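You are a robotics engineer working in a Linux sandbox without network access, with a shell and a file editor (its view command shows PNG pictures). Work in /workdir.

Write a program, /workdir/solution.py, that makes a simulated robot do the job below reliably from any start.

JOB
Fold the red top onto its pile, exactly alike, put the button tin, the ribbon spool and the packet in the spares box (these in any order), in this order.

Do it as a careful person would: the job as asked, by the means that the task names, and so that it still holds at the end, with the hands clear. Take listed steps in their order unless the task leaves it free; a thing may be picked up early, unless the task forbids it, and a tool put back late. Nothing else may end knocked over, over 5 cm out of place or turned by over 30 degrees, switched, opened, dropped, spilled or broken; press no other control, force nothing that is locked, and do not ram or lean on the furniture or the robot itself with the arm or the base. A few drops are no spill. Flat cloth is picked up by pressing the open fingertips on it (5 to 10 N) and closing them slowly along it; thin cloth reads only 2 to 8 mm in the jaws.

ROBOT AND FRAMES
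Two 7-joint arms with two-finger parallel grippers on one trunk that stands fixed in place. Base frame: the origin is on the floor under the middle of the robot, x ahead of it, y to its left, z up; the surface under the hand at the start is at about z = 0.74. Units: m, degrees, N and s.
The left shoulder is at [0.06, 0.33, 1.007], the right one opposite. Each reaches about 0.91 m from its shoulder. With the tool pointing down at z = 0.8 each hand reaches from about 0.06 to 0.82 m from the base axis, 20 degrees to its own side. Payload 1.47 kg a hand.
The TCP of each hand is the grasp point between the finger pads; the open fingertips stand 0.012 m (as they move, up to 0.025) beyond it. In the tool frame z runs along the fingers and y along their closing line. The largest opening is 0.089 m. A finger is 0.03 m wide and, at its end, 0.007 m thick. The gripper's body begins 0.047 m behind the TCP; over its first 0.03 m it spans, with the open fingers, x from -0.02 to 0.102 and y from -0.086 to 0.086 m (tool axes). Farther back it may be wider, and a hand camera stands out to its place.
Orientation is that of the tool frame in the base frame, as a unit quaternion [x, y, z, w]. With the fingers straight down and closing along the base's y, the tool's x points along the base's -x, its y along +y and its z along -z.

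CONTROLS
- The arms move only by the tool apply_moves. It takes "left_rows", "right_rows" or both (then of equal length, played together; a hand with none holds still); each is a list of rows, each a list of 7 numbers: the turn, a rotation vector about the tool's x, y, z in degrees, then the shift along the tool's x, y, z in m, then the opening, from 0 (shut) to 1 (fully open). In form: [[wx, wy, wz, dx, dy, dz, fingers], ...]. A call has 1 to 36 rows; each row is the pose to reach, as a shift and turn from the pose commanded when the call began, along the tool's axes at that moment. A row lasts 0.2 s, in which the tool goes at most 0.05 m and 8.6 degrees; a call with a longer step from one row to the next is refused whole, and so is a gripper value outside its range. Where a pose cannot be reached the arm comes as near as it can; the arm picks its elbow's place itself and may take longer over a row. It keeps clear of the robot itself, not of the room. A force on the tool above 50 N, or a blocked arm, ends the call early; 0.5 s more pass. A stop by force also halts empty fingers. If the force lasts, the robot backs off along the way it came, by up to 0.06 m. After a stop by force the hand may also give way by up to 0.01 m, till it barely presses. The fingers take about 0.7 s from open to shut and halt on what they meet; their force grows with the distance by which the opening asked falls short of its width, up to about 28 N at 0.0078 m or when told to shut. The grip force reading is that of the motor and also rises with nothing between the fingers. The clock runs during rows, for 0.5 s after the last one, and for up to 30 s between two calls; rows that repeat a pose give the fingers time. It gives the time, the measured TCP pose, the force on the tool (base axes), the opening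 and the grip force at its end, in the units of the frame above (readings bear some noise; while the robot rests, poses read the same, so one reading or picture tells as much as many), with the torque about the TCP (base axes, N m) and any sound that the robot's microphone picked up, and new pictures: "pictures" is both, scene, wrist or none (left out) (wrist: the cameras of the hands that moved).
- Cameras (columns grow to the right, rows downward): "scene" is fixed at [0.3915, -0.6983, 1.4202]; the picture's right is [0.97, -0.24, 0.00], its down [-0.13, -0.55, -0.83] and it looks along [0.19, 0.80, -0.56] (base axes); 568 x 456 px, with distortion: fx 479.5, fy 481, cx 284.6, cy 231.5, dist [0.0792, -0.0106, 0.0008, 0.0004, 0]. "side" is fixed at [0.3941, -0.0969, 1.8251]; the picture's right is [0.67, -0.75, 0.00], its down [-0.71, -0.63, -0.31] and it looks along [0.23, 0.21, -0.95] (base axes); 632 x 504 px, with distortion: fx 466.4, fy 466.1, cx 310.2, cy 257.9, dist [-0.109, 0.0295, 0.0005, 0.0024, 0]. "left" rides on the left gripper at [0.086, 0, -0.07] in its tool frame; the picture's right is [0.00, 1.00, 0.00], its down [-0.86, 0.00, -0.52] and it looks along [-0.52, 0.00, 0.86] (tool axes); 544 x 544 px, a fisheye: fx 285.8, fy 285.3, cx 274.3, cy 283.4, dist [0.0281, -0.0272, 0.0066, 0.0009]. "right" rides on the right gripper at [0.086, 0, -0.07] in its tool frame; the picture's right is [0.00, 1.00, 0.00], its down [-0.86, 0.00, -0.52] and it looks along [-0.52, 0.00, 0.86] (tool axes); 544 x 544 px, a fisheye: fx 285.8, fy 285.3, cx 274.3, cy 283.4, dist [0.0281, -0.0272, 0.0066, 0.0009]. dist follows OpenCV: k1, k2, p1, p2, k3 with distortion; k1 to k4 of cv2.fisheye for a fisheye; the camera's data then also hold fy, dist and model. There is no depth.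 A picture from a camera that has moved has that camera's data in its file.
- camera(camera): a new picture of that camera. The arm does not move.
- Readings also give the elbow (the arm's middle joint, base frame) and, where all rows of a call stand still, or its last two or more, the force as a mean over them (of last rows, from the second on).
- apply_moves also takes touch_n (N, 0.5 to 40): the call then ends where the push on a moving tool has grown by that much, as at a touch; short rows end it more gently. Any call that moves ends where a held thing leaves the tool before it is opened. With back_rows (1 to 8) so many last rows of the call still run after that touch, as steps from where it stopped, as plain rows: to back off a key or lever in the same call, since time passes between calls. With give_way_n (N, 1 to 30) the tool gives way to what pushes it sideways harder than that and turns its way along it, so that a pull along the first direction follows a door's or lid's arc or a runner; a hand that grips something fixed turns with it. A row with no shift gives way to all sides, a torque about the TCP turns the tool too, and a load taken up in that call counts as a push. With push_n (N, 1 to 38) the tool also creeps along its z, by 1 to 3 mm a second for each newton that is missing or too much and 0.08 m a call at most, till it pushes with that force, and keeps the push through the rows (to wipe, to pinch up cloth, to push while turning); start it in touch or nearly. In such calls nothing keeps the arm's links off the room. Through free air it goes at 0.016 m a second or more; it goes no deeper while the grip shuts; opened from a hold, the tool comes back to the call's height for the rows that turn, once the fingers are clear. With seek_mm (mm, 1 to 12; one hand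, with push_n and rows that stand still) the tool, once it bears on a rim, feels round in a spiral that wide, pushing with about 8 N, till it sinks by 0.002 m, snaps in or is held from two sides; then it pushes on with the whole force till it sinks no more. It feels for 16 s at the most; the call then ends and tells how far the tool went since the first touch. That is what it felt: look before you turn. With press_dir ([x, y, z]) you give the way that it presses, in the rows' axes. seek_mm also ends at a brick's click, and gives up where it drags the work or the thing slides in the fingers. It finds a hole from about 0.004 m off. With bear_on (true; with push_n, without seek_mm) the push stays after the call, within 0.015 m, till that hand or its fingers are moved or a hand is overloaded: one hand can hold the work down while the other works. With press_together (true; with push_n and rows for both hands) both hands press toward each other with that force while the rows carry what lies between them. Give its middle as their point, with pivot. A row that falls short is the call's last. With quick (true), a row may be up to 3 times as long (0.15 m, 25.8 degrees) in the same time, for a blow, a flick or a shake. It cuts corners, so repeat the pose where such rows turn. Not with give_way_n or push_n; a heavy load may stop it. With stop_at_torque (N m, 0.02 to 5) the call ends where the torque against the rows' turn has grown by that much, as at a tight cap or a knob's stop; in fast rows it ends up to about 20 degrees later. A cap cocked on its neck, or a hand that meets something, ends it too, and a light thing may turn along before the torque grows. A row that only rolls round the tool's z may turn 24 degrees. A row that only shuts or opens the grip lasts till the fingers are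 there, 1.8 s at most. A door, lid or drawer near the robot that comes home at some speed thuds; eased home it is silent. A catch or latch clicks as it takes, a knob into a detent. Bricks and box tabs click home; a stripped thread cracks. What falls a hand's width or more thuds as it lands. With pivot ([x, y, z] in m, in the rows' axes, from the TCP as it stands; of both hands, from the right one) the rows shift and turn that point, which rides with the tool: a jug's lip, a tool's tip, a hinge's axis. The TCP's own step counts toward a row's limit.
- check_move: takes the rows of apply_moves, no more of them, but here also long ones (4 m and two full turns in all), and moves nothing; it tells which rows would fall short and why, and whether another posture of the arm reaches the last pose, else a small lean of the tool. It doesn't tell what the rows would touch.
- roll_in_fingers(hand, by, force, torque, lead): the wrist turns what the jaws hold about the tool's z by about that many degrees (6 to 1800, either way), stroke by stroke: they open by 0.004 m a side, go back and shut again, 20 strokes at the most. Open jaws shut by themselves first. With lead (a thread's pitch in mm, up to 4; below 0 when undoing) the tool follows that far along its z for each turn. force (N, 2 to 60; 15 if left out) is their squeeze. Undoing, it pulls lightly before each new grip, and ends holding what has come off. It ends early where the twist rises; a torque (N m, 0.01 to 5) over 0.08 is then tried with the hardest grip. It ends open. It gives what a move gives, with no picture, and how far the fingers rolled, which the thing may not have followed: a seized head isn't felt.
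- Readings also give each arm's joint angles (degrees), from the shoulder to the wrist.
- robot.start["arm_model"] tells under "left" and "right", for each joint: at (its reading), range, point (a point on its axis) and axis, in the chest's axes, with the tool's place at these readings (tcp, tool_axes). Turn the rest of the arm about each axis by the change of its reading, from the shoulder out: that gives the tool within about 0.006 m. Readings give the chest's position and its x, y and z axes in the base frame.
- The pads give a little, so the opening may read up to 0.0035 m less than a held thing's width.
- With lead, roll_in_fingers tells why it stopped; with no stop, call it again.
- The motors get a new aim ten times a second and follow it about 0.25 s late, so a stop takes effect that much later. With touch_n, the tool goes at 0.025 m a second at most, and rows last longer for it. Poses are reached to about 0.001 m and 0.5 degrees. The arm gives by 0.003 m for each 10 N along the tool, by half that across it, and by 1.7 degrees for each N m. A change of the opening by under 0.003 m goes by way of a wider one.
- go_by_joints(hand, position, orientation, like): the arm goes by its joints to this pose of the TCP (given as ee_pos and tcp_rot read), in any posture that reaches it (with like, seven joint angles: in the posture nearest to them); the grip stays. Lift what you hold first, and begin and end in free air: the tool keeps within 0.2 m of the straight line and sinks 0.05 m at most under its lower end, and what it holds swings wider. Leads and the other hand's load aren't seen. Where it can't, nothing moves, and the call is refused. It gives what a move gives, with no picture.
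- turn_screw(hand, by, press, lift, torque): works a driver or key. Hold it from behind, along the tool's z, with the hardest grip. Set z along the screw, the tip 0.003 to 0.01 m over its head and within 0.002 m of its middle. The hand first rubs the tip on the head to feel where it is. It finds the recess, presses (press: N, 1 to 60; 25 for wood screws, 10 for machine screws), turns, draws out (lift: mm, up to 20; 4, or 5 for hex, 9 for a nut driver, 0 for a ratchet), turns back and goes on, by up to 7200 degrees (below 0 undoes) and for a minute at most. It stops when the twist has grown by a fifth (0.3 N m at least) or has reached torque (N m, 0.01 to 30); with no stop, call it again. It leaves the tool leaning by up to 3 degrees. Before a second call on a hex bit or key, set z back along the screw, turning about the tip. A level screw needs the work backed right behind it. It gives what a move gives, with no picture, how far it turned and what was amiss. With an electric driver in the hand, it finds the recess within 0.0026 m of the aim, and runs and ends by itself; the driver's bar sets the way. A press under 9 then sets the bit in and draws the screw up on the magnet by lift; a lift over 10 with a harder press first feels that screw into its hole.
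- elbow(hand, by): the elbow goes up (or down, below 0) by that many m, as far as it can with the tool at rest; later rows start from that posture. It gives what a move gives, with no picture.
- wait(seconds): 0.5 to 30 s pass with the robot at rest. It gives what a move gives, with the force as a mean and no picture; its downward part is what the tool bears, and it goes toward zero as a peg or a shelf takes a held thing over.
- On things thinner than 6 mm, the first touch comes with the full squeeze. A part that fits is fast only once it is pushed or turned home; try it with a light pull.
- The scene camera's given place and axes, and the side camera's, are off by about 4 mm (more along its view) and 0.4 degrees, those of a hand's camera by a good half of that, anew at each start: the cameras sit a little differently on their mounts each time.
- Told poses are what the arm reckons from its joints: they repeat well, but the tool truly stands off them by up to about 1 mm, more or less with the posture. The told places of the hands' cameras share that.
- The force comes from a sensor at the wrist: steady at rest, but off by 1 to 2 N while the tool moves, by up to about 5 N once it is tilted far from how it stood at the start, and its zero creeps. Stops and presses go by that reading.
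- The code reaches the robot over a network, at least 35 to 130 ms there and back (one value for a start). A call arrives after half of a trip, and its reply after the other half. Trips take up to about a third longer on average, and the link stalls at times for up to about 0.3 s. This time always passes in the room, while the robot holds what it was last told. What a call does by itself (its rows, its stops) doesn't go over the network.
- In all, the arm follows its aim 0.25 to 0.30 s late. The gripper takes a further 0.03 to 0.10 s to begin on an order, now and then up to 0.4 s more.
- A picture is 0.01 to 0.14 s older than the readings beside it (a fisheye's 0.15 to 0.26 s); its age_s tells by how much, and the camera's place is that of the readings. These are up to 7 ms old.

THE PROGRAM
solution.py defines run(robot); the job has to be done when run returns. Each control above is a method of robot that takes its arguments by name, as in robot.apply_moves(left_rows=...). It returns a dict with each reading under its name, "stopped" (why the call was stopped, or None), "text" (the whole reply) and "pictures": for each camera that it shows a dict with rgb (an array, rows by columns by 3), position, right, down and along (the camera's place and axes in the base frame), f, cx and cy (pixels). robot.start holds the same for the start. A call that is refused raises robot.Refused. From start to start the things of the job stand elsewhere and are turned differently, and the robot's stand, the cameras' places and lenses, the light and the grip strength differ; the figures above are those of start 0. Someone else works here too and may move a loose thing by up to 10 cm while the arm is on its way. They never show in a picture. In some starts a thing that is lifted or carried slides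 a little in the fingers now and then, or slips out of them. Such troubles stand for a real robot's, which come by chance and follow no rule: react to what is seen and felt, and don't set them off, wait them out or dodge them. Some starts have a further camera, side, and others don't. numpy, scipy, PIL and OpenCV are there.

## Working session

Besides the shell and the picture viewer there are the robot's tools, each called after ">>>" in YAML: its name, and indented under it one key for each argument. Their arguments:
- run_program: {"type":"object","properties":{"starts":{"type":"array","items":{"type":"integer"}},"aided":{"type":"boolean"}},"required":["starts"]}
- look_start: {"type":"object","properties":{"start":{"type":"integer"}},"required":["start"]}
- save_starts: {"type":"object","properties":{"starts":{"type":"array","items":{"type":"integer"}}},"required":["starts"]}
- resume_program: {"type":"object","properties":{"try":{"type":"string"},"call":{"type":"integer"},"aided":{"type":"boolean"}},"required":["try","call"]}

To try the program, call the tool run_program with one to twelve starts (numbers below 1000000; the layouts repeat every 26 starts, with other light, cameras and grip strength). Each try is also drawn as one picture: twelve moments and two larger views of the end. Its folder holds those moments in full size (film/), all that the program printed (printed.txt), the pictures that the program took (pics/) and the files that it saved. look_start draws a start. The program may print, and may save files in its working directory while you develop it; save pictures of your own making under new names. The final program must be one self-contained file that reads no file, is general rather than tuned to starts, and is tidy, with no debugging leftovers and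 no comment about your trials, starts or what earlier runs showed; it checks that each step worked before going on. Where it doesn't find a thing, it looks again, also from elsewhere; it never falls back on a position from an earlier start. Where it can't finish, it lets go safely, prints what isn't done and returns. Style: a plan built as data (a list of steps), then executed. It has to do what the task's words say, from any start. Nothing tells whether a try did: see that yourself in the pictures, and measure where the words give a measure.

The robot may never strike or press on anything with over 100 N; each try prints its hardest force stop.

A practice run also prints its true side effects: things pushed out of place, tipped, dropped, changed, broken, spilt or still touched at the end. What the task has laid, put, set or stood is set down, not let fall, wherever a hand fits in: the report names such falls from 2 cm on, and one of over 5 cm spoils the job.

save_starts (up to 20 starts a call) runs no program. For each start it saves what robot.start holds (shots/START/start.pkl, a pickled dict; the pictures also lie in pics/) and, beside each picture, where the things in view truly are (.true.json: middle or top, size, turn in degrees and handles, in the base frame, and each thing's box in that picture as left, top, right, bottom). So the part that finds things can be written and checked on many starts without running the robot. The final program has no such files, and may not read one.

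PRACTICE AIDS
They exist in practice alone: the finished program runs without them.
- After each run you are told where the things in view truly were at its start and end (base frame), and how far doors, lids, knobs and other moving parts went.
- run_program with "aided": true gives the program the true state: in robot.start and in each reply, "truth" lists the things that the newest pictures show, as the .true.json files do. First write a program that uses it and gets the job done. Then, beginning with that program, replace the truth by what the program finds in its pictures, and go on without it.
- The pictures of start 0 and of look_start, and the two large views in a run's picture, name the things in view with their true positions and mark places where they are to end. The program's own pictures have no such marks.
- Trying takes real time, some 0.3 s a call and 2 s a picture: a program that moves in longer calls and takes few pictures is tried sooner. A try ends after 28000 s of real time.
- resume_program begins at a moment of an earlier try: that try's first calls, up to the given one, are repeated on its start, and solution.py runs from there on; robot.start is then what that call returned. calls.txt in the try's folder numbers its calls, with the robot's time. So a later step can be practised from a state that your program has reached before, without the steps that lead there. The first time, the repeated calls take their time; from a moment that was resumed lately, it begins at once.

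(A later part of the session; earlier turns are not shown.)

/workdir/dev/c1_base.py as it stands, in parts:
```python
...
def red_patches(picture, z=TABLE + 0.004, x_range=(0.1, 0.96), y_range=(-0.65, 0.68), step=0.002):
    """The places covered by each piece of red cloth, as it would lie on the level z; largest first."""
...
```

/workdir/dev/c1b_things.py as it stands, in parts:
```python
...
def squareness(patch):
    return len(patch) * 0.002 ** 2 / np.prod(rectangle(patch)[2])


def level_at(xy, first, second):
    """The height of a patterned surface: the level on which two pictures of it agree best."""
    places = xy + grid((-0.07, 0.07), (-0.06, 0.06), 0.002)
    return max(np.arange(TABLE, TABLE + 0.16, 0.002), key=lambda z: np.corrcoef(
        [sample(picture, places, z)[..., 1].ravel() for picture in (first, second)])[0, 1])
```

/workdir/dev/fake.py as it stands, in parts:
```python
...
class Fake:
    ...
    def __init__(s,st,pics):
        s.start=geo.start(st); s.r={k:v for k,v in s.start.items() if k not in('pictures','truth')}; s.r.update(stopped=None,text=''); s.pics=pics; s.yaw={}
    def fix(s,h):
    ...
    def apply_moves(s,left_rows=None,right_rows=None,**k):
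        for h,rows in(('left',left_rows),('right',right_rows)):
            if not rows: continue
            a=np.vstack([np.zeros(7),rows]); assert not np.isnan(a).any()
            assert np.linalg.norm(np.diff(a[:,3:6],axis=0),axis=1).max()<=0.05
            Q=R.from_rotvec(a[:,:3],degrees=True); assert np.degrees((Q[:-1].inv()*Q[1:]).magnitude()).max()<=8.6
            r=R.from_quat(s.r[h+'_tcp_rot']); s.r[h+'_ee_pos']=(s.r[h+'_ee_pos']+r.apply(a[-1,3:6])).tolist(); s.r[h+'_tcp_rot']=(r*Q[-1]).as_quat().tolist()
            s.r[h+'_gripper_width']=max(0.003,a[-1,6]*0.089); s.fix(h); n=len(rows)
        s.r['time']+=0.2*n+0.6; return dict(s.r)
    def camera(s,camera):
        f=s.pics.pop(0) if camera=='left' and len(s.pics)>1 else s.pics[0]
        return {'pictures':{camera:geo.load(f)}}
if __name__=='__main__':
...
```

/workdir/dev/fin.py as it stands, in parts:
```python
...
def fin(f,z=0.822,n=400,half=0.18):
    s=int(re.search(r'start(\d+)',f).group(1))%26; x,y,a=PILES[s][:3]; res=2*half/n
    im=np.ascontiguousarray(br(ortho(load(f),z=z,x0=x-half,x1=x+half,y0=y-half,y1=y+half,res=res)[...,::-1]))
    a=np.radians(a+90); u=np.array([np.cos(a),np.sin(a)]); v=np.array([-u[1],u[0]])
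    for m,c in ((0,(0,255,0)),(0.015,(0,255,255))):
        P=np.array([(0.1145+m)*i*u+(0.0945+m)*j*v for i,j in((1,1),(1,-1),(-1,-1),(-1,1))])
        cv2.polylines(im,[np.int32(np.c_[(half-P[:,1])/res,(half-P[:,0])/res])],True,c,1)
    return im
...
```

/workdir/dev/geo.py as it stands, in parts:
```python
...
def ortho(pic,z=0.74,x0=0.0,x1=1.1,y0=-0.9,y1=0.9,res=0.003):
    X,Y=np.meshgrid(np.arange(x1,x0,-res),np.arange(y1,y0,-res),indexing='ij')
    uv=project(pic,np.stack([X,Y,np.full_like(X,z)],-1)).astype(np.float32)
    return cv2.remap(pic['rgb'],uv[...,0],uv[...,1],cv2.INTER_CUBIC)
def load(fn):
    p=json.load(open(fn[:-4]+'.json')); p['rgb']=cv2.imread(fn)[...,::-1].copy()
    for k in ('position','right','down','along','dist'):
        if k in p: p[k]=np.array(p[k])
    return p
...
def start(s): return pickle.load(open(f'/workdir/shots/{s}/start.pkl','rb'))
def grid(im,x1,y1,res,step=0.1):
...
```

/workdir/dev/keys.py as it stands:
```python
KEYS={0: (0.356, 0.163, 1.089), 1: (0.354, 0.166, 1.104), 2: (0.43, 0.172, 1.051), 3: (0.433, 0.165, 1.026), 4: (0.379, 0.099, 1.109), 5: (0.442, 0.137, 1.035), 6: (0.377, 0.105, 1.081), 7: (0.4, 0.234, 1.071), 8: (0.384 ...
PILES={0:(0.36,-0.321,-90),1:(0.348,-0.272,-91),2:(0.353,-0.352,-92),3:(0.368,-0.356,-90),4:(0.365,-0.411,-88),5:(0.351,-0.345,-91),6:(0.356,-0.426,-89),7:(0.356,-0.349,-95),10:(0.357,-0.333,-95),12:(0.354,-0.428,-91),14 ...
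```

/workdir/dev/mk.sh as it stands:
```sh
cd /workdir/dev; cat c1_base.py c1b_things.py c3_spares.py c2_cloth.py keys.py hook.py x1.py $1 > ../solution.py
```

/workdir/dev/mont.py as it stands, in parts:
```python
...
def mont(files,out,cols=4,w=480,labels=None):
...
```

```bash
cd /workdir/dev; python - <<'E'
s=open('fake.py').read()
s=s.replace("        return {'pictures'","        if camera=='right': f=s.right\n        return {'pictures'").replace("s.pics=pics;","s.pics=pics[1:]; s.right=pics[0]; s.thick=0.003;")
s=s.replace("        for h,rows in((","        if 'touch_n' in k: s.thick=0.038\n        if 'push_n' in k: s.thick=0.003\n        for h,rows in((").replace("max(0.003,","max(s.thick,")
open('fake.py','w').write(s)
E
P=../runs/013_start3/pics; python fake.py 3 $P/006_right.png $P/0{05,08,23,34,48,48,58}_left.png | cut -c1-170 | head -52
```

```text
wrist limit left 166 144.6
3 {}
[pile] 12/0 [0.336, -0.364] 1.123 [0.259, 0.213] 0.74 0.919
[find] 14/3
[near] 21/3 l:[0.325,-0.014,0.747] y166 l[19,-5] Fz0 w44.5 j0 r:[0.503,0.11,0.747] y129 l[-13,16] Fz0 w44.5 j0
[shut] 23/3 l:[0.331,0.007,0.747] y166 l[19,-5] Fz0 w3.0 j0 r:[0.485,0.096,0.747] y129 l[-13,16] Fz0 w3.0 j0
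[taut] 31/3 l:[0.6,0.489,1.09] y60 l[0,0] Fz0 w3.0 j0 r:[0.6,-0.039,1.09] y220 l[4,2] Fz0 w3.0 j0 0.264
[laid] 35/3 l:[0.395,0.485,0.748] y60 l[0,0] Fz0 w3.0 j0 r:[0.395,-0.035,0.748] y220 l[0,0] Fz0 w3.0 j0
[open] 37/3 l:[0.395,0.506,0.848] y60 l[0,0] Fz0 w31.1 j0 r:[0.395,-0.056,0.848] y220 l[0,0] Fz0 w31.1 j0
[look] 42/3
[flat] 42/3 [0.402, 0.226] -5.246 0.306 0.157
[near] 46/3 l:[0.691,0.346,0.743] y175 l[0,0] Fz0 w44.5 j0 r:[0.669,0.053,0.745] y175 l[6,-1] Fz0 w44.5 j0
[shut] 48/3 l:[0.689,0.324,0.743] y175 l[0,0] Fz0 w3.0 j0 r:[0.671,0.075,0.745] y175 l[6,-1] Fz0 w3.0 j0
[peeled] 52/3 l:[0.256,0.363,0.972] y175 l[-24,2] Fz0 w3.0 j0 r:[0.238,0.115,0.972] y175 l[-24,2] Fz0 w3.0 j0 scene
[back] 55/3 l:[0.728,0.32,0.746] y175 l[0,0] Fz0 w3.0 j0 r:[0.711,0.071,0.746] y175 l[12,7] Fz0 w3.0 j0
[open] 57/3 l:[0.73,0.34,0.846] y175 l[0,0] Fz0 w31.1 j0 r:[0.709,0.051,0.846] y175 l[12,7] Fz0 w31.1 j0
[look] 61/3
[flat] 61/3 [0.298, 0.245] -6.74 0.421 0.155
[near] 65/3 l:[0.383,0.014,0.743] y173 l[0,0] Fz0 w44.5 j0
[shut] 67/3 l:[0.386,0.036,0.743] y173 l[0,0] Fz0 w3.0 j0
[folded] 69/3 l:[0.413,0.264,0.753] y173 l[-4,-30] Fz0 w3.0 j0
[open] 71/3 l:[0.416,0.291,0.853] y173 l[-4,-30] Fz0 w31.1 j0
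[near] 74/3 l:[0.43,0.464,0.743] y173 l[0,0] Fz0 w44.5 j0
[shut] 76/3 l:[0.428,0.442,0.743] y173 l[0,0] Fz0 w3.0 j0
[folded] 78/3 l:[0.398,0.189,0.753] y173 l[4,30] Fz0 w3.0 j0
[open] 80/3 l:[0.394,0.161,0.853] y173 l[4,30] Fz0 w31.1 j0
[look] 83/3
[near] 86/3 l:[0.653,0.082,0.743] y173 l[0,0] Fz0 w44.5 j0
[shut] 89/3 l:[0.655,0.105,0.743] y173 l[0,0] Fz0 w3.0 j0
[folded] 90/3 l:[0.66,0.14,0.753] y173 l[-4,-30] Fz0 w3.0 j0
[open] 92/3 l:[0.664,0.181,0.853] y173 l[-4,-30] Fz0 w31.1 j0
[near] 95/3 l:[0.681,0.319,0.743] y173 l[0,0] Fz0 w44.5 j0
[shut] 97/3 l:[0.678,0.297,0.743] y173 l[0,0] Fz0 w3.0 j0
[folded] 99/3 l:[0.674,0.263,0.753] y173 l[4,30] Fz0 w3.0 j0
[open] 101/3 l:[0.669,0.223,0.853] y173 l[4,30] Fz0 w31.1 j0
[look] 104/3
[strip] 104/3 [0.281, 0.232] -4.619 0.43 -0.001 [0.189, 0.193, 0.217, 0.239, 0.255]
[near] 112/3 l:[0.71,0.302,0.747] y265 l[-1,-12] Fz0 w44.5 j0 r:[0.693,0.092,0.749] y85 l[2,24] Fz0 w44.5 j0
[shut] 114/3 l:[0.688,0.304,0.747] y265 l[-1,-12] Fz0 w3.0 j0 r:[0.671,0.094,0.749] y85 l[2,24] Fz0 w3.0 j0
[halved] 118/3 l:[0.341,0.333,0.766] y265 l[-1,-12] Fz0 w3.0 j0 r:[0.324,0.123,0.766] y85 l[1,12] Fz0 w3.0 j0
[open] 120/3 l:[0.306,0.336,0.866] y265 l[-1,-12] Fz0 w31.1 j0 r:[0.289,0.125,0.866] y85 l[1,12] Fz0 w31.1 j0
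[look] 124/3
[packet] 124/3 [0.503, 0.214] -1.77 0.222 0.238
[near] 132/3 l:[0.501,0.312,0.748] y265 l[-1,-12] Fz0 w49.0 j0 r:[0.486,0.118,0.748] y85 l[1,12] Fz0 w49.0 j0
[shut] 134/3 l:[0.477,0.314,0.748] y265 l[-1,-12] Fz0 w3.0 j0 r:[0.461,0.12,0.748] y85 l[1,12] Fz0 w3.0 j0
[hang] 137/3 l:[0.356,0.324,0.985] y265 l[-1,-12] Fz0 w3.0 j0 r:[0.34,0.13,0.985] y85 l[1,12] Fz0 w3.0 j0 scene
[over] 141/3 l:[0.483,-0.264,0.98] y271 l[4,-17] Fz0 w3.0 j0 r:[0.487,-0.458,0.98] y91 l[0,12] Fz0 w3.0 j0 scene
[down] 145/3 l:[0.253,-0.269,0.758] y271 l[0,-12] Fz0 w3.0 j0 r:[0.257,-0.463,0.758] y91 l[0,12] Fz0 w3.0 j0
[open] 147/3 l:[0.226,-0.269,0.858] y271 l[0,-12] Fz0 w31.1 j0 r:[0.229,-0.463,0.858] y91 l[0,12] Fz0 w31.1 j0
[end] 151/3 scene
[box] 153/6
[over] 156/6 r:[0.51,-0.116,0.85] y205 l[0,0] Fz0 w70.0 j0 ribbon spool [0.0, 0.002]
```

```bash
cd /workdir/dev; tail -12 log.txt | cut -c1-200; cat > t_pile.py <<'E'
from geo import load,things
exec(open('c1_base.py').read()+open('c1b_things.py').read()+open('keys.py').read())
import glob,re
for f in glob.glob('/workdir/runs/009_*/pics/006_right.png'):
    s=int(re.search(r'start(\d+)',f).group(1)); a=load(f); b=load(f.replace('006','000'))
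    print(s,[round(squareness(p),2) for p in red_patches(a,0.8)],round(level_at(np.array(PILES[s][:2]),a,b),3))
E
python t_pile.py
```

```text
[gripped] 409/75 r:[0.578,-0.21,0.736] y198 l[0,0] Fz0 w38.0 j0 0.731
[carried] 411/75 r:[0.609,-0.366,0.8] y180 l[0,0] Fz0 w38.0 j0
[down] 416/75 r:[0.609,-0.366,0.738] y180 l[0,0] Fz0 w38.0 j0 0.734
[box] 421/78
TROUBLE the packet isn't in the box
[box] 423/81
[over] 425/82 r:[0.578,-0.21,0.85] y192 l[0,0] Fz0 w61.0 j0 packet [0.001, 0.0]
[gripped] 433/82 r:[0.578,-0.21,0.736] y198 l[0,0] Fz0 w38.0 j0 0.731
[carried] 435/82 r:[0.609,-0.366,0.8] y180 l[0,0] Fz0 w38.0 j0
[down] 440/82 r:[0.609,-0.366,0.738] y180 l[0,0] Fz0 w38.0 j0 0.734
[box] 445/85
TROUBLE the packet isn't in the box
3 [np.float64(0.93), np.float64(0.7)] 0.804
1 [np.float64(0.91), np.float64(0.66)] 0.802
5 [np.float64(0.93), np.float64(0.7)] 0.804
19 [np.float64(0.92), np.float64(0.67)] 0.798
17 [np.float64(0.92), np.float64(0.72)] 0.802
10 [np.float64(0.92), np.float64(0.7)] 0.756
6 [np.float64(0.91), np.float64(0.7)] 0.792
14 [np.float64(0.91), np.float64(0.68)] 0.802
numpy/lib/_function_base_impl.py:3065: RuntimeWarning: invalid value encountered in divide
  c /= stddev[:, None]
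numpy/lib/_function_base_impl.py:3066: RuntimeWarning: invalid value encountered in divide
  c /= stddev[None, :]
```

>>> run_program:
  starts: [2,3,4,5,6,8,10,12,14,18,19,22]
  aided: true

```text
start 2: the program ran to its end; ended at 258 s after 120 calls; force stops 0; side effects: none; picture: runs/014_start2/film.png
truly, at the start (base frame, m): red top middle [0.399, 0.162, 0.772], its own corners (two of the hem, then the upper outer ends) [[0.384, 0.084, 0.741], [0.393, 0.156, 0.741], [0.506, 0.186, 0.741], [0.311, 0.128, 0.741]], the middle of its top edge [0.441, 0.238, 0.745], 20% lying open; button tin middle [0.512, -0.096, 0.756], turned 56.0 degrees; spares box top [0.61, -0.34, 0.753], turned -90.0 degrees; ribbon spool middle [0.675, -0.186, 0.761], turned -38.0 degrees; packet middle [0.596, -0.166, 0.759], turned -106.0 degrees; folded red top middle [0.353, -0.352, 0.801], turned -92.0 degrees; folded red top middle [0.359, -0.347, 0.78], turned -90.0 degrees; folded red top middle [0.353, -0.356, 0.759], turned -93.0 degrees; order board middle [0.353, -0.351, 0.744], turned -92.0 degrees; spares box middle [0.61, -0.34, 0.766], turned -90.0 degrees
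truly, at the end (base frame, m): red top middle [0.328, -0.353, 0.827], its own corners (two of the hem, then the upper outer ends) [[0.416, -0.282, 0.816], [0.36, -0.421, 0.823], [0.342, -0.341, 0.831], [0.313, -0.399, 0.833]], the middle of its top edge [0.468, -0.334, 0.813], 29% lying open; button tin middle [0.579, -0.317, 0.763], turned 29.0 degrees; spares box top [0.61, -0.34, 0.753], turned -90.0 degrees; ribbon spool middle [0.652, -0.314, 0.765], turned -52.0 degrees; packet middle [0.614, -0.366, 0.763], turned -180.0 degrees; spares box middle [0.61, -0.34, 0.766], turned -90.0 degrees; folded red top middle [0.353, -0.352, 0.801], turned -92.0 degrees; folded red top middle [0.359, -0.347, 0.78], turned -90.0 degrees; spares board middle [0.61, -0.26, 0.744], turned -90.0 degrees; folded red top middle [0.353, -0.356, 0.759], turned -93.0 degrees; order board middle [0.353, -0.351, 0.744], turned -92.0 degrees

start 3: the program ran to its end; ended at 302 s after 148 calls; force stops 0; side effects: none; picture: runs/014_start3/film.png
truly, at the start (base frame, m): red top middle [0.403, 0.052, 0.772], its own corners (two of the hem, then the upper outer ends) [[0.409, -0.027, 0.741], [0.399, 0.045, 0.741], [0.5, 0.103, 0.741], [0.327, -0.005, 0.741]], the middle of its top edge [0.423, 0.136, 0.745], 21% lying open; button tin middle [0.667, -0.219, 0.759], turned -37.0 degrees; spares box top [0.61, -0.34, 0.753], turned -90.0 degrees; ribbon spool middle [0.515, -0.117, 0.758], turned 86.0 degrees; packet middle [0.58, -0.212, 0.759], turned -164.0 degrees; folded red top middle [0.368, -0.356, 0.801], turned -90.0 degrees; folded red top middle [0.375, -0.351, 0.78], turned -89.0 degrees; folded red top middle [0.368, -0.359, 0.759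], turned -92.0 degrees; order board middle [0.368, -0.356, 0.744], turned -90.0 degrees; spares box middle [0.61, -0.34, 0.766], turned -90.0 degrees
truly, at the end (base frame, m): red top middle [0.347, -0.354, 0.828], its own corners (two of the hem, then the upper outer ends) [[0.429, -0.296, 0.813], [0.375, -0.389, 0.813], [0.36, -0.309, 0.84], [0.373, -0.39, 0.831]], the middle of its top edge [0.468, -0.352, 0.819], 25% lying open; button tin middle [0.667, -0.219, 0.759], turned -37.0 degrees; spares box top [0.61, -0.339, 0.753], turned -90.0 degrees; ribbon spool middle [0.649, -0.313, 0.765], turned 67.0 degrees; packet middle [0.613, -0.365, 0.763], turned -180.0 degrees; folded red top middle [0.368, -0.357, 0.801], turned -90.0 degrees; spares box middle [0.61, -0.339, 0.766], turned -90.0 degrees; folded red top middle [0.375, -0.351, 0.78], turned -89.0 degrees; spares board middle [0.61, -0.26, 0.744], turned -90.0 degrees; folded red top middle [0.368, -0.359, 0.759], turned -92.0 degrees; order board middle [0.368, -0.356, 0.744], turned -90.0 degrees

start 4: the program ran to its end; ended at 255 s after 116 calls; force stops 0; side effects: none; picture: runs/014_start4/film.png
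truly, at the start (base frame, m): red top middle [0.48, -0.005, 0.772], its own corners (two of the hem, then the upper outer ends) [[0.484, -0.084, 0.741], [0.476, -0.012, 0.741], [0.578, 0.044, 0.741], [0.403, -0.06, 0.741]], the middle of its top edge [0.502, 0.079, 0.745], 21% lying open; button tin middle [0.6, -0.132, 0.75], turned -13.0 degrees; spares box top [0.655, -0.413, 0.753], turned 175.0 degrees; ribbon spool middle [0.701, -0.123, 0.752], turned -156.0 degrees; packet middle [0.667, -0.253, 0.759], turned 128.0 degrees; folded red top middle [0.365, -0.411, 0.801], turned -88.0 degrees; folded red top middle [0.373, -0.404, 0.78], turned -87.0 degrees; folded red top middle [0.367, -0.412, 0.759], turned -90.0 degrees; spares board middle [0.61, -0.36, 0.744], turned -90.0 degrees; order board middle [0.365, -0.41, 0.744], turned -88.0 degrees; spares box middle [0.655, -0.413, 0.766], turned 175.0 degrees
truly, at the end (base frame, m): red top middle [0.348, -0.405, 0.82], its own corners (two of the hem, then the upper outer ends) [[0.435, -0.304, 0.781], [0.479, -0.488, 0.784], [0.404, -0.434, 0.816], [0.327, -0.418, 0.828]], the middle of its top edge [0.431, -0.37, 0.818], 35% lying open; button tin middle [0.622, -0.388, 0.763], turned -39.0 degrees; spares box top [0.655, -0.413, 0.753], turned 175.0 degrees; ribbon spool middle [0.688, -0.396, 0.765], turned -179.0 degrees; packet middle [0.65, -0.442, 0.763], turned 174.0 degrees; spares box middle [0.655, -0.413, 0.766], turned 175.0 degrees; spares board middle [0.61, -0.36, 0.744], turned -90.0 degrees; folded red top middle [0.365, -0.411, 0.801], turned -88.0 degrees; folded red top middle [0.373, -0.404, 0.78], turned -87.0 degrees; folded red top middle [0.367, -0.412, 0.759], turned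 -89.0 degrees; order board middle [0.365, -0.41, 0.744], turned -88.0 degrees

start 5: the program ran to its end; ended at 254 s after 119 calls; force stops 0; side effects: none; picture: runs/014_start5/film.png
truly, at the start (base frame, m): red top middle [0.401, 0.075, 0.772], its own corners (two of the hem, then the upper outer ends) [[0.414, -0.003, 0.741], [0.398, 0.068, 0.741], [0.495, 0.134, 0.741], [0.33, 0.013, 0.741]], the middle of its top edge [0.416, 0.161, 0.745], 21% lying open; button tin middle [0.549, -0.124, 0.758], turned -154.0 degrees; spares box top [0.628, -0.364, 0.753], turned -84.0 degrees; ribbon spool middle [0.599, -0.239, 0.761], turned -65.0 degrees; packet middle [0.743, -0.17, 0.75], turned 86.0 degrees; folded red top middle [0.351, -0.345, 0.801], turned -91.0 degrees; folded red top middle [0.357, -0.34, 0.78], turned -90.0 degrees; folded red top middle [0.351, -0.348, 0.759], turned -93.0 degrees; order board middle [0.351, -0.344, 0.744], turned -91.0 degrees; spares board middle [0.621, -0.285, 0.744], turned -84.0 degrees; spares box middle [0.628, -0.364, 0.766], turned -84.0 degrees
truly, at the end (base frame, m): red top middle [0.361, -0.342, 0.816], its own corners (two of the hem, then the upper outer ends) [[0.286, -0.396, 0.821], [0.419, -0.398, 0.813], [0.457, -0.394, 0.819], [0.441, -0.244, 0.789]], the middle of its top edge [0.5, -0.334, 0.804], 39% lying open; button tin middle [0.591, -0.345, 0.763], turned -168.0 degrees; spares box top [0.628, -0.364, 0.753], turned -84.0 degrees; ribbon spool middle [0.661, -0.339, 0.765], turned -8.0 degrees; packet middle [0.624, -0.392, 0.763], turned 6.0 degrees; spares box middle [0.628, -0.364, 0.766], turned -84.0 degrees; folded red top middle [0.351, -0.345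, 0.801], turned -91.0 degrees; spares board middle [0.621, -0.285, 0.744], turned -84.0 degrees; folded red top middle [0.357, -0.34, 0.78], turned -90.0 degrees; folded red top middle [0.351, -0.348, 0.759], turned -93.0 degrees; order board middle [0.351, -0.344, 0.744], turned -91.0 degrees

start 6: the program ran to its end; ended at 275 s after 130 calls; force stops 0; side effects: none; picture: runs/014_start6/film.png
truly, at the start (base frame, m): red top middle [0.425, 0.044, 0.772], its own corners (two of the hem, then the upper outer ends) [[0.419, -0.035, 0.741], [0.421, 0.038, 0.741], [0.529, 0.08, 0.741], [0.342, 0.0, 0.741]], the middle of its top edge [0.458, 0.124, 0.745], 21% lying open; button tin middle [0.618, -0.281, 0.759], turned 31.0 degrees; spares box top [0.661, -0.4, 0.753], turned 88.0 degrees; ribbon spool middle [0.723, -0.142, 0.752], turned 128.0 degrees; packet middle [0.76, -0.267, 0.75], turned 53.0 degrees; spares board middle [0.61, -0.36, 0.744], turned -90.0 degrees; spares box middle [0.661, -0.4, 0.766], turned 88.0 degrees; folded red top middle [0.356, -0.426, 0.801], turned -89.0 degrees; folded red top middle [0.364, -0.419, 0.78], turned -88.0 degrees; folded red top middle [0.356, -0.428, 0.759], turned -90.0 degrees; order board middle [0.356, -0.425, 0.744], turned -89.0 degrees
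truly, at the end (base frame, m): red top middle [0.347, -0.421, 0.826], its own corners (two of the hem, then the upper outer ends) [[0.406, -0.365, 0.813], [0.389, -0.456, 0.82], [0.391, -0.403, 0.825], [0.38, -0.453, 0.828]], the middle of its top edge [0.482, -0.433, 0.806], 32% lying open; button tin middle [0.618, -0.281, 0.759], turned 31.0 degrees; spares box top [0.661, -0.4, 0.753], turned 88.0 degrees; ribbon spool middle [0.697, -0.377, 0.765], turned 111.0 degrees; packet middle [0.657, -0.425, 0.763], turned -3.0 degrees; spares box middle [0.661, -0.4, 0.766], turned 88.0 degrees; spares board middle [0.61, -0.36, 0.744], turned -90.0 degrees; folded red top middle [0.356, -0.426, 0.801], turned -89.0 degrees; folded red top middle [0.364, -0.419, 0.78], turned -88.0 degrees; folded red top middle [0.356, -0.428, 0.759], turned -90.0 degrees; order board middle [0.355, -0.425, 0.744], turned -89.0 degrees

start 8: the program ran to its end; ended at 298 s after 139 calls; force stops 0; side effects: none; picture: runs/014_start8/film.png
truly, at the start (base frame, m): red top middle [0.408, 0.176, 0.772], its own corners (two of the hem, then the upper outer ends) [[0.421, 0.098, 0.741], [0.405, 0.169, 0.741], [0.501, 0.235, 0.741], [0.338, 0.113, 0.741]], the middle of its top edge [0.422, 0.262, 0.745], 20% lying open; button tin middle [0.746, -0.072, 0.75], turned 136.0 degrees; spares box top [0.61, -0.24, 0.753], turned -90.0 degrees; ribbon spool middle [0.602, 0.017, 0.757], turned -97.0 degrees; packet middle [0.739, 0.139, 0.75], turned -41.0 degrees; folded red top middle [0.36, -0.203, 0.801], turned -89.0 degrees
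truly, at the end (base frame, m): red top middle [0.33, -0.202, 0.829], its own corners (two of the hem, then the upper outer ends) [[0.431, -0.14, 0.816], [0.377, -0.259, 0.823], [0.337, -0.184, 0.839], [0.332, -0.237, 0.838]], the middle of its top edge [0.456, -0.182, 0.813], 26% lying open; button tin middle [0.577, -0.216, 0.763], turned 116.0 degrees; spares box top [0.61, -0.24, 0.753], turned -90.0 degrees; ribbon spool middle [0.649, -0.216, 0.765], turned -122.0 degrees; packet middle [0.61, -0.267, 0.763], turned 0.0 degrees; spares box middle [0.61, -0.24, 0.766], turned -90.0 degrees; folded red top middle [0.36, -0.203, 0.801], turned -89.0 degrees; folded red top middle [0.368, -0.197, 0.78], turned -88.0 degrees; spares board middle [0.61, -0.16, 0.744], turned -90.0 degrees; folded red top middle [0.36, -0.205, 0.759], turned -91.0 degrees; order board middle [0.36, -0.202, 0.744], turned -89.0 degrees

start 10: the program ran to its end; ended at 275 s after 130 calls; force stops 0; side effects: none; picture: runs/014_start10/film.png
truly, at the start (base frame, m): red top middle [0.393, 0.055, 0.772], its own corners (two of the hem, then the upper outer ends) [[0.41, -0.023, 0.741], [0.391, 0.047, 0.741], [0.483, 0.119, 0.741], [0.326, -0.012, 0.741]], the middle of its top edge [0.402, 0.141, 0.745], 21% lying open; button tin middle [0.756, -0.261, 0.75], turned 8.0 degrees; spares box top [0.604, -0.26, 0.753], turned 179.0 degrees; ribbon spool middle [0.753, -0.165, 0.752], turned -160.0 degrees; packet middle [0.58, -0.105, 0.759], turned -120.0 degrees; folded red top middle [0.357, -0.333, 0.801], turned -95.0 degrees; folded red top middle [0.363, -0.331, 0.78], turned -94.0 degrees; folded red top middle [0.356, -0.339, 0.759], turned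 -97.0 degrees; order board middle [0.357, -0.332, 0.744], turned -95.0 degrees
truly, at the end (base frame, m): red top middle [0.315, -0.341, 0.826], its own corners (two of the hem, then the upper outer ends) [[0.4, -0.277, 0.819], [0.321, -0.421, 0.812], [0.291, -0.364, 0.831], [0.393, -0.316, 0.824]], the middle of its top edge [0.447, -0.388, 0.813], 32% lying open; button tin middle [0.572, -0.237, 0.763], turned -2.0 degrees; spares box top [0.604, -0.26, 0.753], turned 179.0 degrees; ribbon spool middle [0.64, -0.237, 0.765], turned -173.0 degrees; packet middle [0.607, -0.287, 0.763], turned -180.0 degrees; spares box middle [0.604, -0.26, 0.766], turned 179.0 degrees; folded red top middle [0.357, -0.333, 0.801], turned -95.0 degrees; spares board middle [0.613, -0.255, 0.744], turned -89.0 degrees; folded red top middle [0.363, -0.331, 0.78], turned -94.0 degrees; folded red top middle [0.356, -0.339, 0.759], turned -97.0 degrees; order board middle [0.357, -0.332, 0.744], turned -95.0 degrees

start 12: the program ran to its end; ended at 237 s after 106 calls; force stops 0; side effects: none; picture: runs/014_start12/film.png
truly, at the start (base frame, m): red top middle [0.397, -0.05, 0.772], its own corners (two of the hem, then the upper outer ends) [[0.397, -0.13, 0.741], [0.393, -0.057, 0.741], [0.498, -0.007, 0.741], [0.317, -0.101, 0.741]], the middle of its top edge [0.424, 0.032, 0.745], 20% lying open; button tin middle [0.62, -0.125, 0.75], turned 67.0 degrees; spares box top [0.615, -0.456, 0.753], turned -98.0 degrees; ribbon spool middle [0.713, -0.136, 0.752], turned 157.0 degrees; packet middle [0.663, -0.331, 0.759], turned -99.0 degrees; folded red top middle [0.354, -0.428, 0.801], turned -91.0 degrees; folded red top middle [0.361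, -0.423, 0.78], turned -90.0 degrees; folded red top middle [0.354, -0.431, 0.759], turned -92.0 degrees; order board middle [0.354, -0.427, 0.744], turned -91.0 degrees; spares board middle [0.626, -0.376, 0.744], turned -98.0 degrees; spares box middle [0.615, -0.456, 0.766], turned -98.0 degrees
truly, at the end (base frame, m): red top middle [0.321, -0.424, 0.829], its own corners (two of the hem, then the upper outer ends) [[0.427, -0.316, 0.797], [0.422, -0.491, 0.813], [0.335, -0.399, 0.85], [0.326, -0.363, 0.834]], the middle of its top edge [0.378, -0.431, 0.875], 27% lying open; button tin middle [0.587, -0.427, 0.763], turned 38.0 degrees; spares box top [0.615, -0.456, 0.753], turned -98.0 degrees; ribbon spool middle [0.653, -0.439, 0.765], turned 131.0 degrees; packet middle [0.612, -0.483, 0.763], turned 171.0 degrees; spares box middle [0.615, -0.456, 0.766], turned -98.0 degrees; folded red top middle [0.354, -0.428, 0.801], turned -91.0 degrees; spares board middle [0.626, -0.376, 0.744], turned -98.0 degrees; folded red top middle [0.361, -0.423, 0.78], turned -90.0 degrees; folded red top middle [0.354, -0.431, 0.759], turned -92.0 degrees; order board middle [0.354, -0.427, 0.744], turned -91.0 degrees

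start 14: the program ran to its end; ended at 162 s after 73 calls; force stops 0; side effects: none; picture: runs/014_start14/film.png
truly, at the start (base frame, m): red top middle [0.418, 0.098, 0.772], its own corners (two of the hem, then the upper outer ends) [[0.413, 0.019, 0.741], [0.414, 0.092, 0.741], [0.522, 0.135, 0.741], [0.335, 0.053, 0.741]], the middle of its top edge [0.45, 0.179, 0.745], 21% lying open; button tin middle [0.569, -0.209, 0.759], turned 163.0 degrees; spares box top [0.631, -0.403, 0.753], turned -89.0 degrees; ribbon spool middle [0.597, -0.077, 0.752], turned 104.0 degrees; packet middle [0.759, -0.215, 0.75], turned 28.0 degrees; folded red top middle [0.36, -0.397, 0.801], turned -85.0 degrees; folded red top middle [0.367, -0.387, 0.78], turned -84.0 degrees; folded red top middle [0.362, -0.395, 0.759], turned -86.0 degrees; order board middle [0.36, -0.396, 0.744], turned -85.0 degrees
truly, at the end (base frame, m): red top middle [0.438, 0.197, 0.747], its own corners (two of the hem, then the upper outer ends) [[0.643, 0.332, 0.749], [0.621, 0.086, 0.741], [0.362, -0.029, 0.748], [0.33, 0.421, 0.754]], the middle of its top edge [0.387, 0.185, 0.742], 72% lying open; button tin middle [0.6, -0.376, 0.763], turned 150.0 degrees; spares box top [0.631, -0.403, 0.753], turned -89.0 degrees; ribbon spool middle [0.663, -0.379, 0.765], turned 81.0 degrees; packet middle [0.629, -0.429, 0.763], turned 0.0 degrees; spares box middle [0.631, -0.403, 0.766], turned -89.0 degrees; folded red top middle [0.36, -0.397, 0.801], turned -85.0 degrees; spares board middle [0.629, -0.323, 0.744], turned -89.0 degrees; folded red top middle [0.367, -0.387, 0.78], turned -84.0 degrees; folded red top middle [0.362, -0.395, 0.759], turned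 -86.0 degrees; order board middle [0.36, -0.396, 0.744], turned -85.0 degrees

start 18: the program ran to its end; ended at 241 s after 109 calls; force stops 0; side effects: none; picture: runs/014_start18/film.png
truly, at the start (base frame, m): red top middle [0.473, 0.103, 0.772], its own corners (two of the hem, then the upper outer ends) [[0.476, 0.024, 0.741], [0.469, 0.096, 0.741], [0.572, 0.15, 0.741], [0.395, 0.05, 0.741]], the middle of its top edge [0.497, 0.186, 0.745], 20% lying open; button tin middle [0.757, -0.121, 0.75], turned 23.0 degrees; spares box top [0.594, -0.269, 0.753], turned 4.0 degrees; ribbon spool middle [0.489, -0.015, 0.752], turned -10.0 degrees; packet middle [0.656, -0.035, 0.75], turned -3.0 degrees; folded red top middle [0.354, -0.312, 0.801], turned -89.0 degrees; folded red top middle [0.362, -0.305, 0.78], turned -88.0 degrees; folded red top middle [0.354, -0.313, 0.759], turned -91.0 degrees; order board middle [0.353, -0.311, 0.744], turned -89.0 degrees
truly, at the end (base frame, m): red top middle [0.436, 0.213, 0.752], its own corners (two of the hem, then the upper outer ends) [[0.615, 0.305, 0.745], [0.636, 0.198, 0.764], [0.358, 0.228, 0.757], [0.361, 0.177, 0.765]], the middle of its top edge [0.308, 0.197, 0.742], 38% lying open; button tin middle [0.561, -0.245, 0.763], turned 11.0 degrees; spares box top [0.594, -0.269, 0.753], turned 4.0 degrees; ribbon spool middle [0.631, -0.242, 0.765], turned -77.0 degrees; packet middle [0.593, -0.294, 0.763], turned 3.0 degrees; spares box middle [0.594, -0.269, 0.766], turned 4.0 degrees; folded red top middle [0.354, -0.312, 0.801], turned -89.0 degrees; spares board middle [0.61, -0.257, 0.744], turned -95.0 degrees; folded red top middle [0.362, -0.305, 0.78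], turned -88.0 degrees; folded red top middle [0.354, -0.313, 0.759], turned -91.0 degrees; order board middle [0.353, -0.311, 0.744], turned -89.0 degrees

start 19: the program ran to its end; ended at 254 s after 119 calls; force stops 0; side effects: none; picture: runs/014_start19/film.png
truly, at the start (base frame, m): red top middle [0.398, 0.151, 0.772], its own corners (two of the hem, then the upper outer ends) [[0.375, 0.075, 0.741], [0.392, 0.146, 0.741], [0.508, 0.163, 0.741], [0.307, 0.126, 0.741]], the middle of its top edge [0.448, 0.222, 0.745], 20% lying open; button tin middle [0.665, -0.097, 0.759], turned -19.0 degrees; spares box top [0.612, -0.332, 0.753], turned -91.0 degrees; ribbon spool middle [0.763, -0.2, 0.752], turned -177.0 degrees; packet middle [0.648, -0.212, 0.759], turned -152.0 degrees; folded red top middle [0.366, -0.332, 0.801], turned -87.0 degrees; folded red top middle [0.373, -0.324, 0.78], turned -86.0 degrees; folded red top middle [0.368, -0.333, 0.759], turned -89.0 degrees
truly, at the end (base frame, m): red top middle [0.348, -0.334, 0.827], its own corners (two of the hem, then the upper outer ends) [[0.401, -0.29, 0.814], [0.385, -0.375, 0.816], [0.395, -0.291, 0.828], [0.393, -0.407, 0.812]], the middle of its top edge [0.488, -0.338, 0.804], 27% lying open; button tin middle [0.582, -0.307, 0.763], turned -39.0 degrees; spares box top [0.612, -0.332, 0.753], turned -91.0 degrees; ribbon spool middle [0.646, -0.307, 0.765], turned 172.0 degrees; packet middle [0.612, -0.358, 0.763], turned 179.0 degrees; spares box middle [0.612, -0.332, 0.766], turned -91.0 degrees; folded red top middle [0.365, -0.332, 0.801], turned -87.0 degrees; folded red top middle [0.373, -0.324, 0.78], turned -86.0 degrees; spares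 board middle [0.613, -0.252, 0.744], turned -91.0 degrees; folded red top middle [0.368, -0.333, 0.759], turned -89.0 degrees; order board middle [0.365, -0.331, 0.744], turned -88.0 degrees

start 22: the program ran to its end; ended at 318 s after 140 calls; force stops 0; side effects: none; picture: runs/014_start22/film.png
truly, at the start (base frame, m): red top middle [0.387, 0.24, 0.772], its own corners (two of the hem, then the upper outer ends) [[0.373, 0.162, 0.741], [0.381, 0.234, 0.741], [0.494, 0.265, 0.741], [0.299, 0.204, 0.741]], the middle of its top edge [0.428, 0.316, 0.745], 20% lying open; button tin middle [0.592, 0.121, 0.75], turned 98.0 degrees; spares box top [0.609, -0.255, 0.753], turned -90.0 degrees; ribbon spool middle [0.739, -0.068, 0.752], turned 170.0 degrees; packet middle [0.5, -0.038, 0.755], turned -174.0 degrees; folded red top middle [0.353, -0.245, 0.801], turned -92.0 degrees; folded red top middle [0.359, -0.241, 0.78], turned -91.0 degrees; folded red top middle [0.353, -0.249, 0.759], turned -93.0 degrees
truly, at the end (base frame, m): red top middle [0.338, -0.252, 0.827], its own corners (two of the hem, then the upper outer ends) [[0.436, -0.192, 0.813], [0.403, -0.327, 0.823], [0.365, -0.215, 0.847], [0.348, -0.328, 0.818]], the middle of its top edge [0.458, -0.272, 0.813], 27% lying open; button tin middle [0.577, -0.23, 0.763], turned 86.0 degrees; spares box top [0.609, -0.255, 0.753], turned -90.0 degrees; ribbon spool middle [0.646, -0.23, 0.765], turned 149.0 degrees; packet middle [0.613, -0.281, 0.763], turned -180.0 degrees; spares box middle [0.609, -0.255, 0.766], turned -90.0 degrees; folded red top middle [0.353, -0.245, 0.801], turned -92.0 degrees; spares board middle [0.61, -0.175, 0.744], turned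 -90.0 degrees; folded red top middle [0.359, -0.241, 0.78], turned -91.0 degrees; folded red top middle [0.353, -0.249, 0.759], turned -93.0 degrees; order board middle [0.353, -0.244, 0.744], turned -92.0 degrees
```

```bash
cd /workdir/dev; cat > show.py <<'E'
"""show.py RUN : b.png = on-pile pictures ; a.png = cloth stages (chosen indices)"""
import sys,glob,re,subprocess,os
from geo import *; from mont import mont; from fin import fin,br,PILES
run=sys.argv[1]; D=sorted(glob.glob(f'/workdir/runs/{run}_start*'),key=lambda d:int(d.split('start')[1]))
if len(sys.argv)>3: D=[d for d in D if d.split('start')[1] in sys.argv[3].split(',')]
idx=[int(i) for i in sys.argv[2].split(',')]
F=[];A=[];L=[]
for d in D:
    s=int(d.split('start')[1]); P=PILES[s%26]
    r=[f for f in sorted(glob.glob(d+'/pics/*_right.png'))[1:] if np.linalg.norm(np.array(json.load(open(f[:-3]+'json'))['position'][:2])-(P[0]+0.066,P[1]))<0.04]
    if len(r)>1: F.append(r[-1])
    l=[f for f in sorted(glob.glob(d+'/pics/*_left.png'))[2:] if json.load(open(f[:-3]+'json'))['position'][2]>1.15]
    for i in idx:
        w=int(os.environ.get('W',300)); res=0.6/w
        if -len(l)<=i<len(l):
            p=load(l[i]); y=p['position'][1]; A.append(grid(br(ortho(p,z=0.745,x0=0.2,x1=0.8,y0=y-0.3,y1=y+0.3,res=res)[...,::-1]),0.8,y+0.3,res)); L.append(f'{s} {l[i][-12:-9]}')
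        else: A.append(np.zeros((w,w,3),np.uint8)); L.append(str(s))
mont(A,'/workdir/dev/a.png',(1800//w)//len(idx)*len(idx),w,L)
if F: mont([fin(f) for f in F],'/workdir/dev/b.png',min(len(F),6 if len(F)>10 else 5),300 if len(F)>10 else 340,[f.split('/')[-3]+' '+f.split('/')[-1][:3] for f in F])
E
W=225 python show.py 014 2,3,4,5; grep -h -A1 "\[pile" ../runs/014_start{2,3,10,14}/log.txt | cut -c1-150; grep -E "TROUBLE|Trouble|Slipped|TEXT|gone" ../runs/014_*/log.txt | grep -v "touch" | cut -c1-200 | head -30
```

```text
[pile] 15/36 [0.354, -0.35] 0.0 [0.216, 0.18] 0.808 0.9
[find] 17/45
--
[pile] 15/55 [0.365, -0.353] 0.0 [0.218, 0.182] 0.804 0.906
[find] 18/70
--
[pile] 14/33 [0.356, -0.332] -3.945 [0.218, 0.183] 0.804 0.855
[find] 16/42
--
[pile] 16/38 [0.36, -0.395] 6.34 [0.217, 0.182] 0.804 0.888
[find] 19/46
../runs/014_start10/log.txt:   TEXT right joints allow a turn about the tool's z of: [190.0, -190.0] stopped in row 18 (right hand): the force on the tool changed by as much as was asked; the commande
../runs/014_start10/log.txt:   TEXT right joints allow a turn about the tool's z of: [200.0, -220.0] stopped in row 14 (right hand): the force on the tool changed by as much as was asked; the commande
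../runs/014_start10/log.txt:   TEXT right joints allow a turn about the tool's z of: [190.0, -190.0] stopped in row 17 (right hand): the force on the tool changed by as much as was asked; the commande
../runs/014_start10/log.txt:TROUBLE the fingers didn't get the button tin
../runs/014_start10/log.txt:   TEXT right joints allow a turn about the tool's z of: [190.0, -190.0] stopped in row 17 (right hand): the force on the tool changed by as much as was asked; the commande
../runs/014_start10/log.txt:   TEXT right joints allow a turn about the tool's z of: [210.0, -230.0] stopped in row 13 (right hand): the force on the tool changed by as much as was asked; the commande
../runs/014_start10/log.txt:   TEXT right joints allow a turn about the tool's z of: [240.0, -170.0] stopped in row 12 (right hand): the force on the tool changed by as much as was asked; the commande
../runs/014_start10/log.txt:   TEXT right joints allow a turn about the tool's z of: [210.0, -210.0] stopped in row 13 (right hand): the force on the tool changed by as much as was asked; the commande
../runs/014_start12/log.txt:   TEXT right joints allow a turn about the tool's z of: [150.0, -200.0] stopped in row 16 (right hand): the force on the tool changed by as much as was asked; the commande
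../runs/014_start12/log.txt:   TEXT right joints allow a turn about the tool's z of: [170.0, -210.0] stopped in row 14 (right hand): the force on the tool changed by as much as was asked; the commande
../runs/014_start12/log.txt:   TEXT right joints allow a turn about the tool's z of: [200.0, -200.0] stopped in row 19 (right hand): the force on the tool changed by as much as was asked; the commande
../runs/014_start12/log.txt:   TEXT right joints allow a turn about the tool's z of: [210.0, -210.0] stopped in row 14 (right hand): the force on the tool changed by as much as was asked; the commande
../runs/014_start12/log.txt:   TEXT right joints allow a turn about the tool's z of: [280.0, -120.0] stopped in row 13 (right hand): the force on the tool changed by as much as was asked; the commande
../runs/014_start12/log.txt:   TEXT right joints allow a turn about the tool's z of: [210.0, -200.0] stopped in row 14 (right hand): the force on the tool changed by as much as was asked; the commande
../runs/014_start14/log.txt:    raise Trouble("not flat")
../runs/014_start14/log.txt:<run_path>.Trouble: not flat
../runs/014_start14/log.txt:   TEXT right joints allow a turn about the tool's z of: [200.0, -210.0] stopped in row 16 (right hand): the force on the tool changed by as much as was asked; the commande
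../runs/014_start14/log.txt:   TEXT right joints allow a turn about the tool's z of: [210.0, -200.0] stopped in row 10 (right hand): the force on the tool changed by as much as was asked; the commande
../runs/014_start14/log.txt:   TEXT right joints allow a turn about the tool's z of: [210.0, -210.0] stopped in row 14 (right hand): the force on the tool changed by as much as was asked; the commande
../runs/014_start14/log.txt:   TEXT right joints allow a turn about the tool's z of: [220.0, -210.0] stopped in row 14 (right hand): the force on the tool changed by as much as was asked; the commande
../runs/014_start14/log.txt:   TEXT right joints allow a turn about the tool's z of: [210.0, -170.0] stopped in row 16 (right hand): the force on the tool changed by as much as was asked; the commande
../runs/014_start14/log.txt:   TEXT right joints allow a turn about the tool's z of: [220.0, -200.0] stopped in row 13 (right hand): the force on the tool changed by as much as was asked; the commande
../runs/014_start18/log.txt:   TEXT right joints allow a turn about the tool's z of: [210.0, -210.0] stopped in row 14 (right hand): the force on the tool changed by as much as was asked; the commande
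../runs/014_start18/log.txt:   TEXT right joints allow a turn about the tool's z of: [220.0, -190.0] stopped in row 11 (right hand): the force on the tool changed by as much as was asked; the commande
../runs/014_start18/log.txt:    raise Slipped("the fingers closed on nothing")
../runs/014_start18/log.txt:<run_path>.Slipped: the fingers closed on nothing
../runs/014_start18/log.txt:   TEXT right joints allow a turn about the tool's z of: [260.0, -160.0] stopped in row 12 (right hand): the force on the tool changed by as much as was asked; the commande
../runs/014_start18/log.txt:   TEXT right joints allow a turn about the tool's z of: [200.0, -210.0] stopped in row 13 (right hand): the force on the tool changed by as much as was asked; the commande
../runs/014_start18/log.txt:   TEXT right joints allow a turn about the tool's z of: [190.0, -190.0] stopped in row 16 (right hand): the force on the tool changed by as much as was asked; the commande
../runs/014_start18/log.txt:   TEXT right joints allow a turn about the tool's z of: [210.0, -220.0] stopped in row 13 (right hand): the force on the tool changed by as much as was asked; the commandeTraceback (most recent call last):
  File "/workdir/dev/show.py", line 9, in <module>
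    s=int(d.split('start')[1]); P=PILES[s%26]
                                  ~~~~~^^^^^^
KeyError: 8
```

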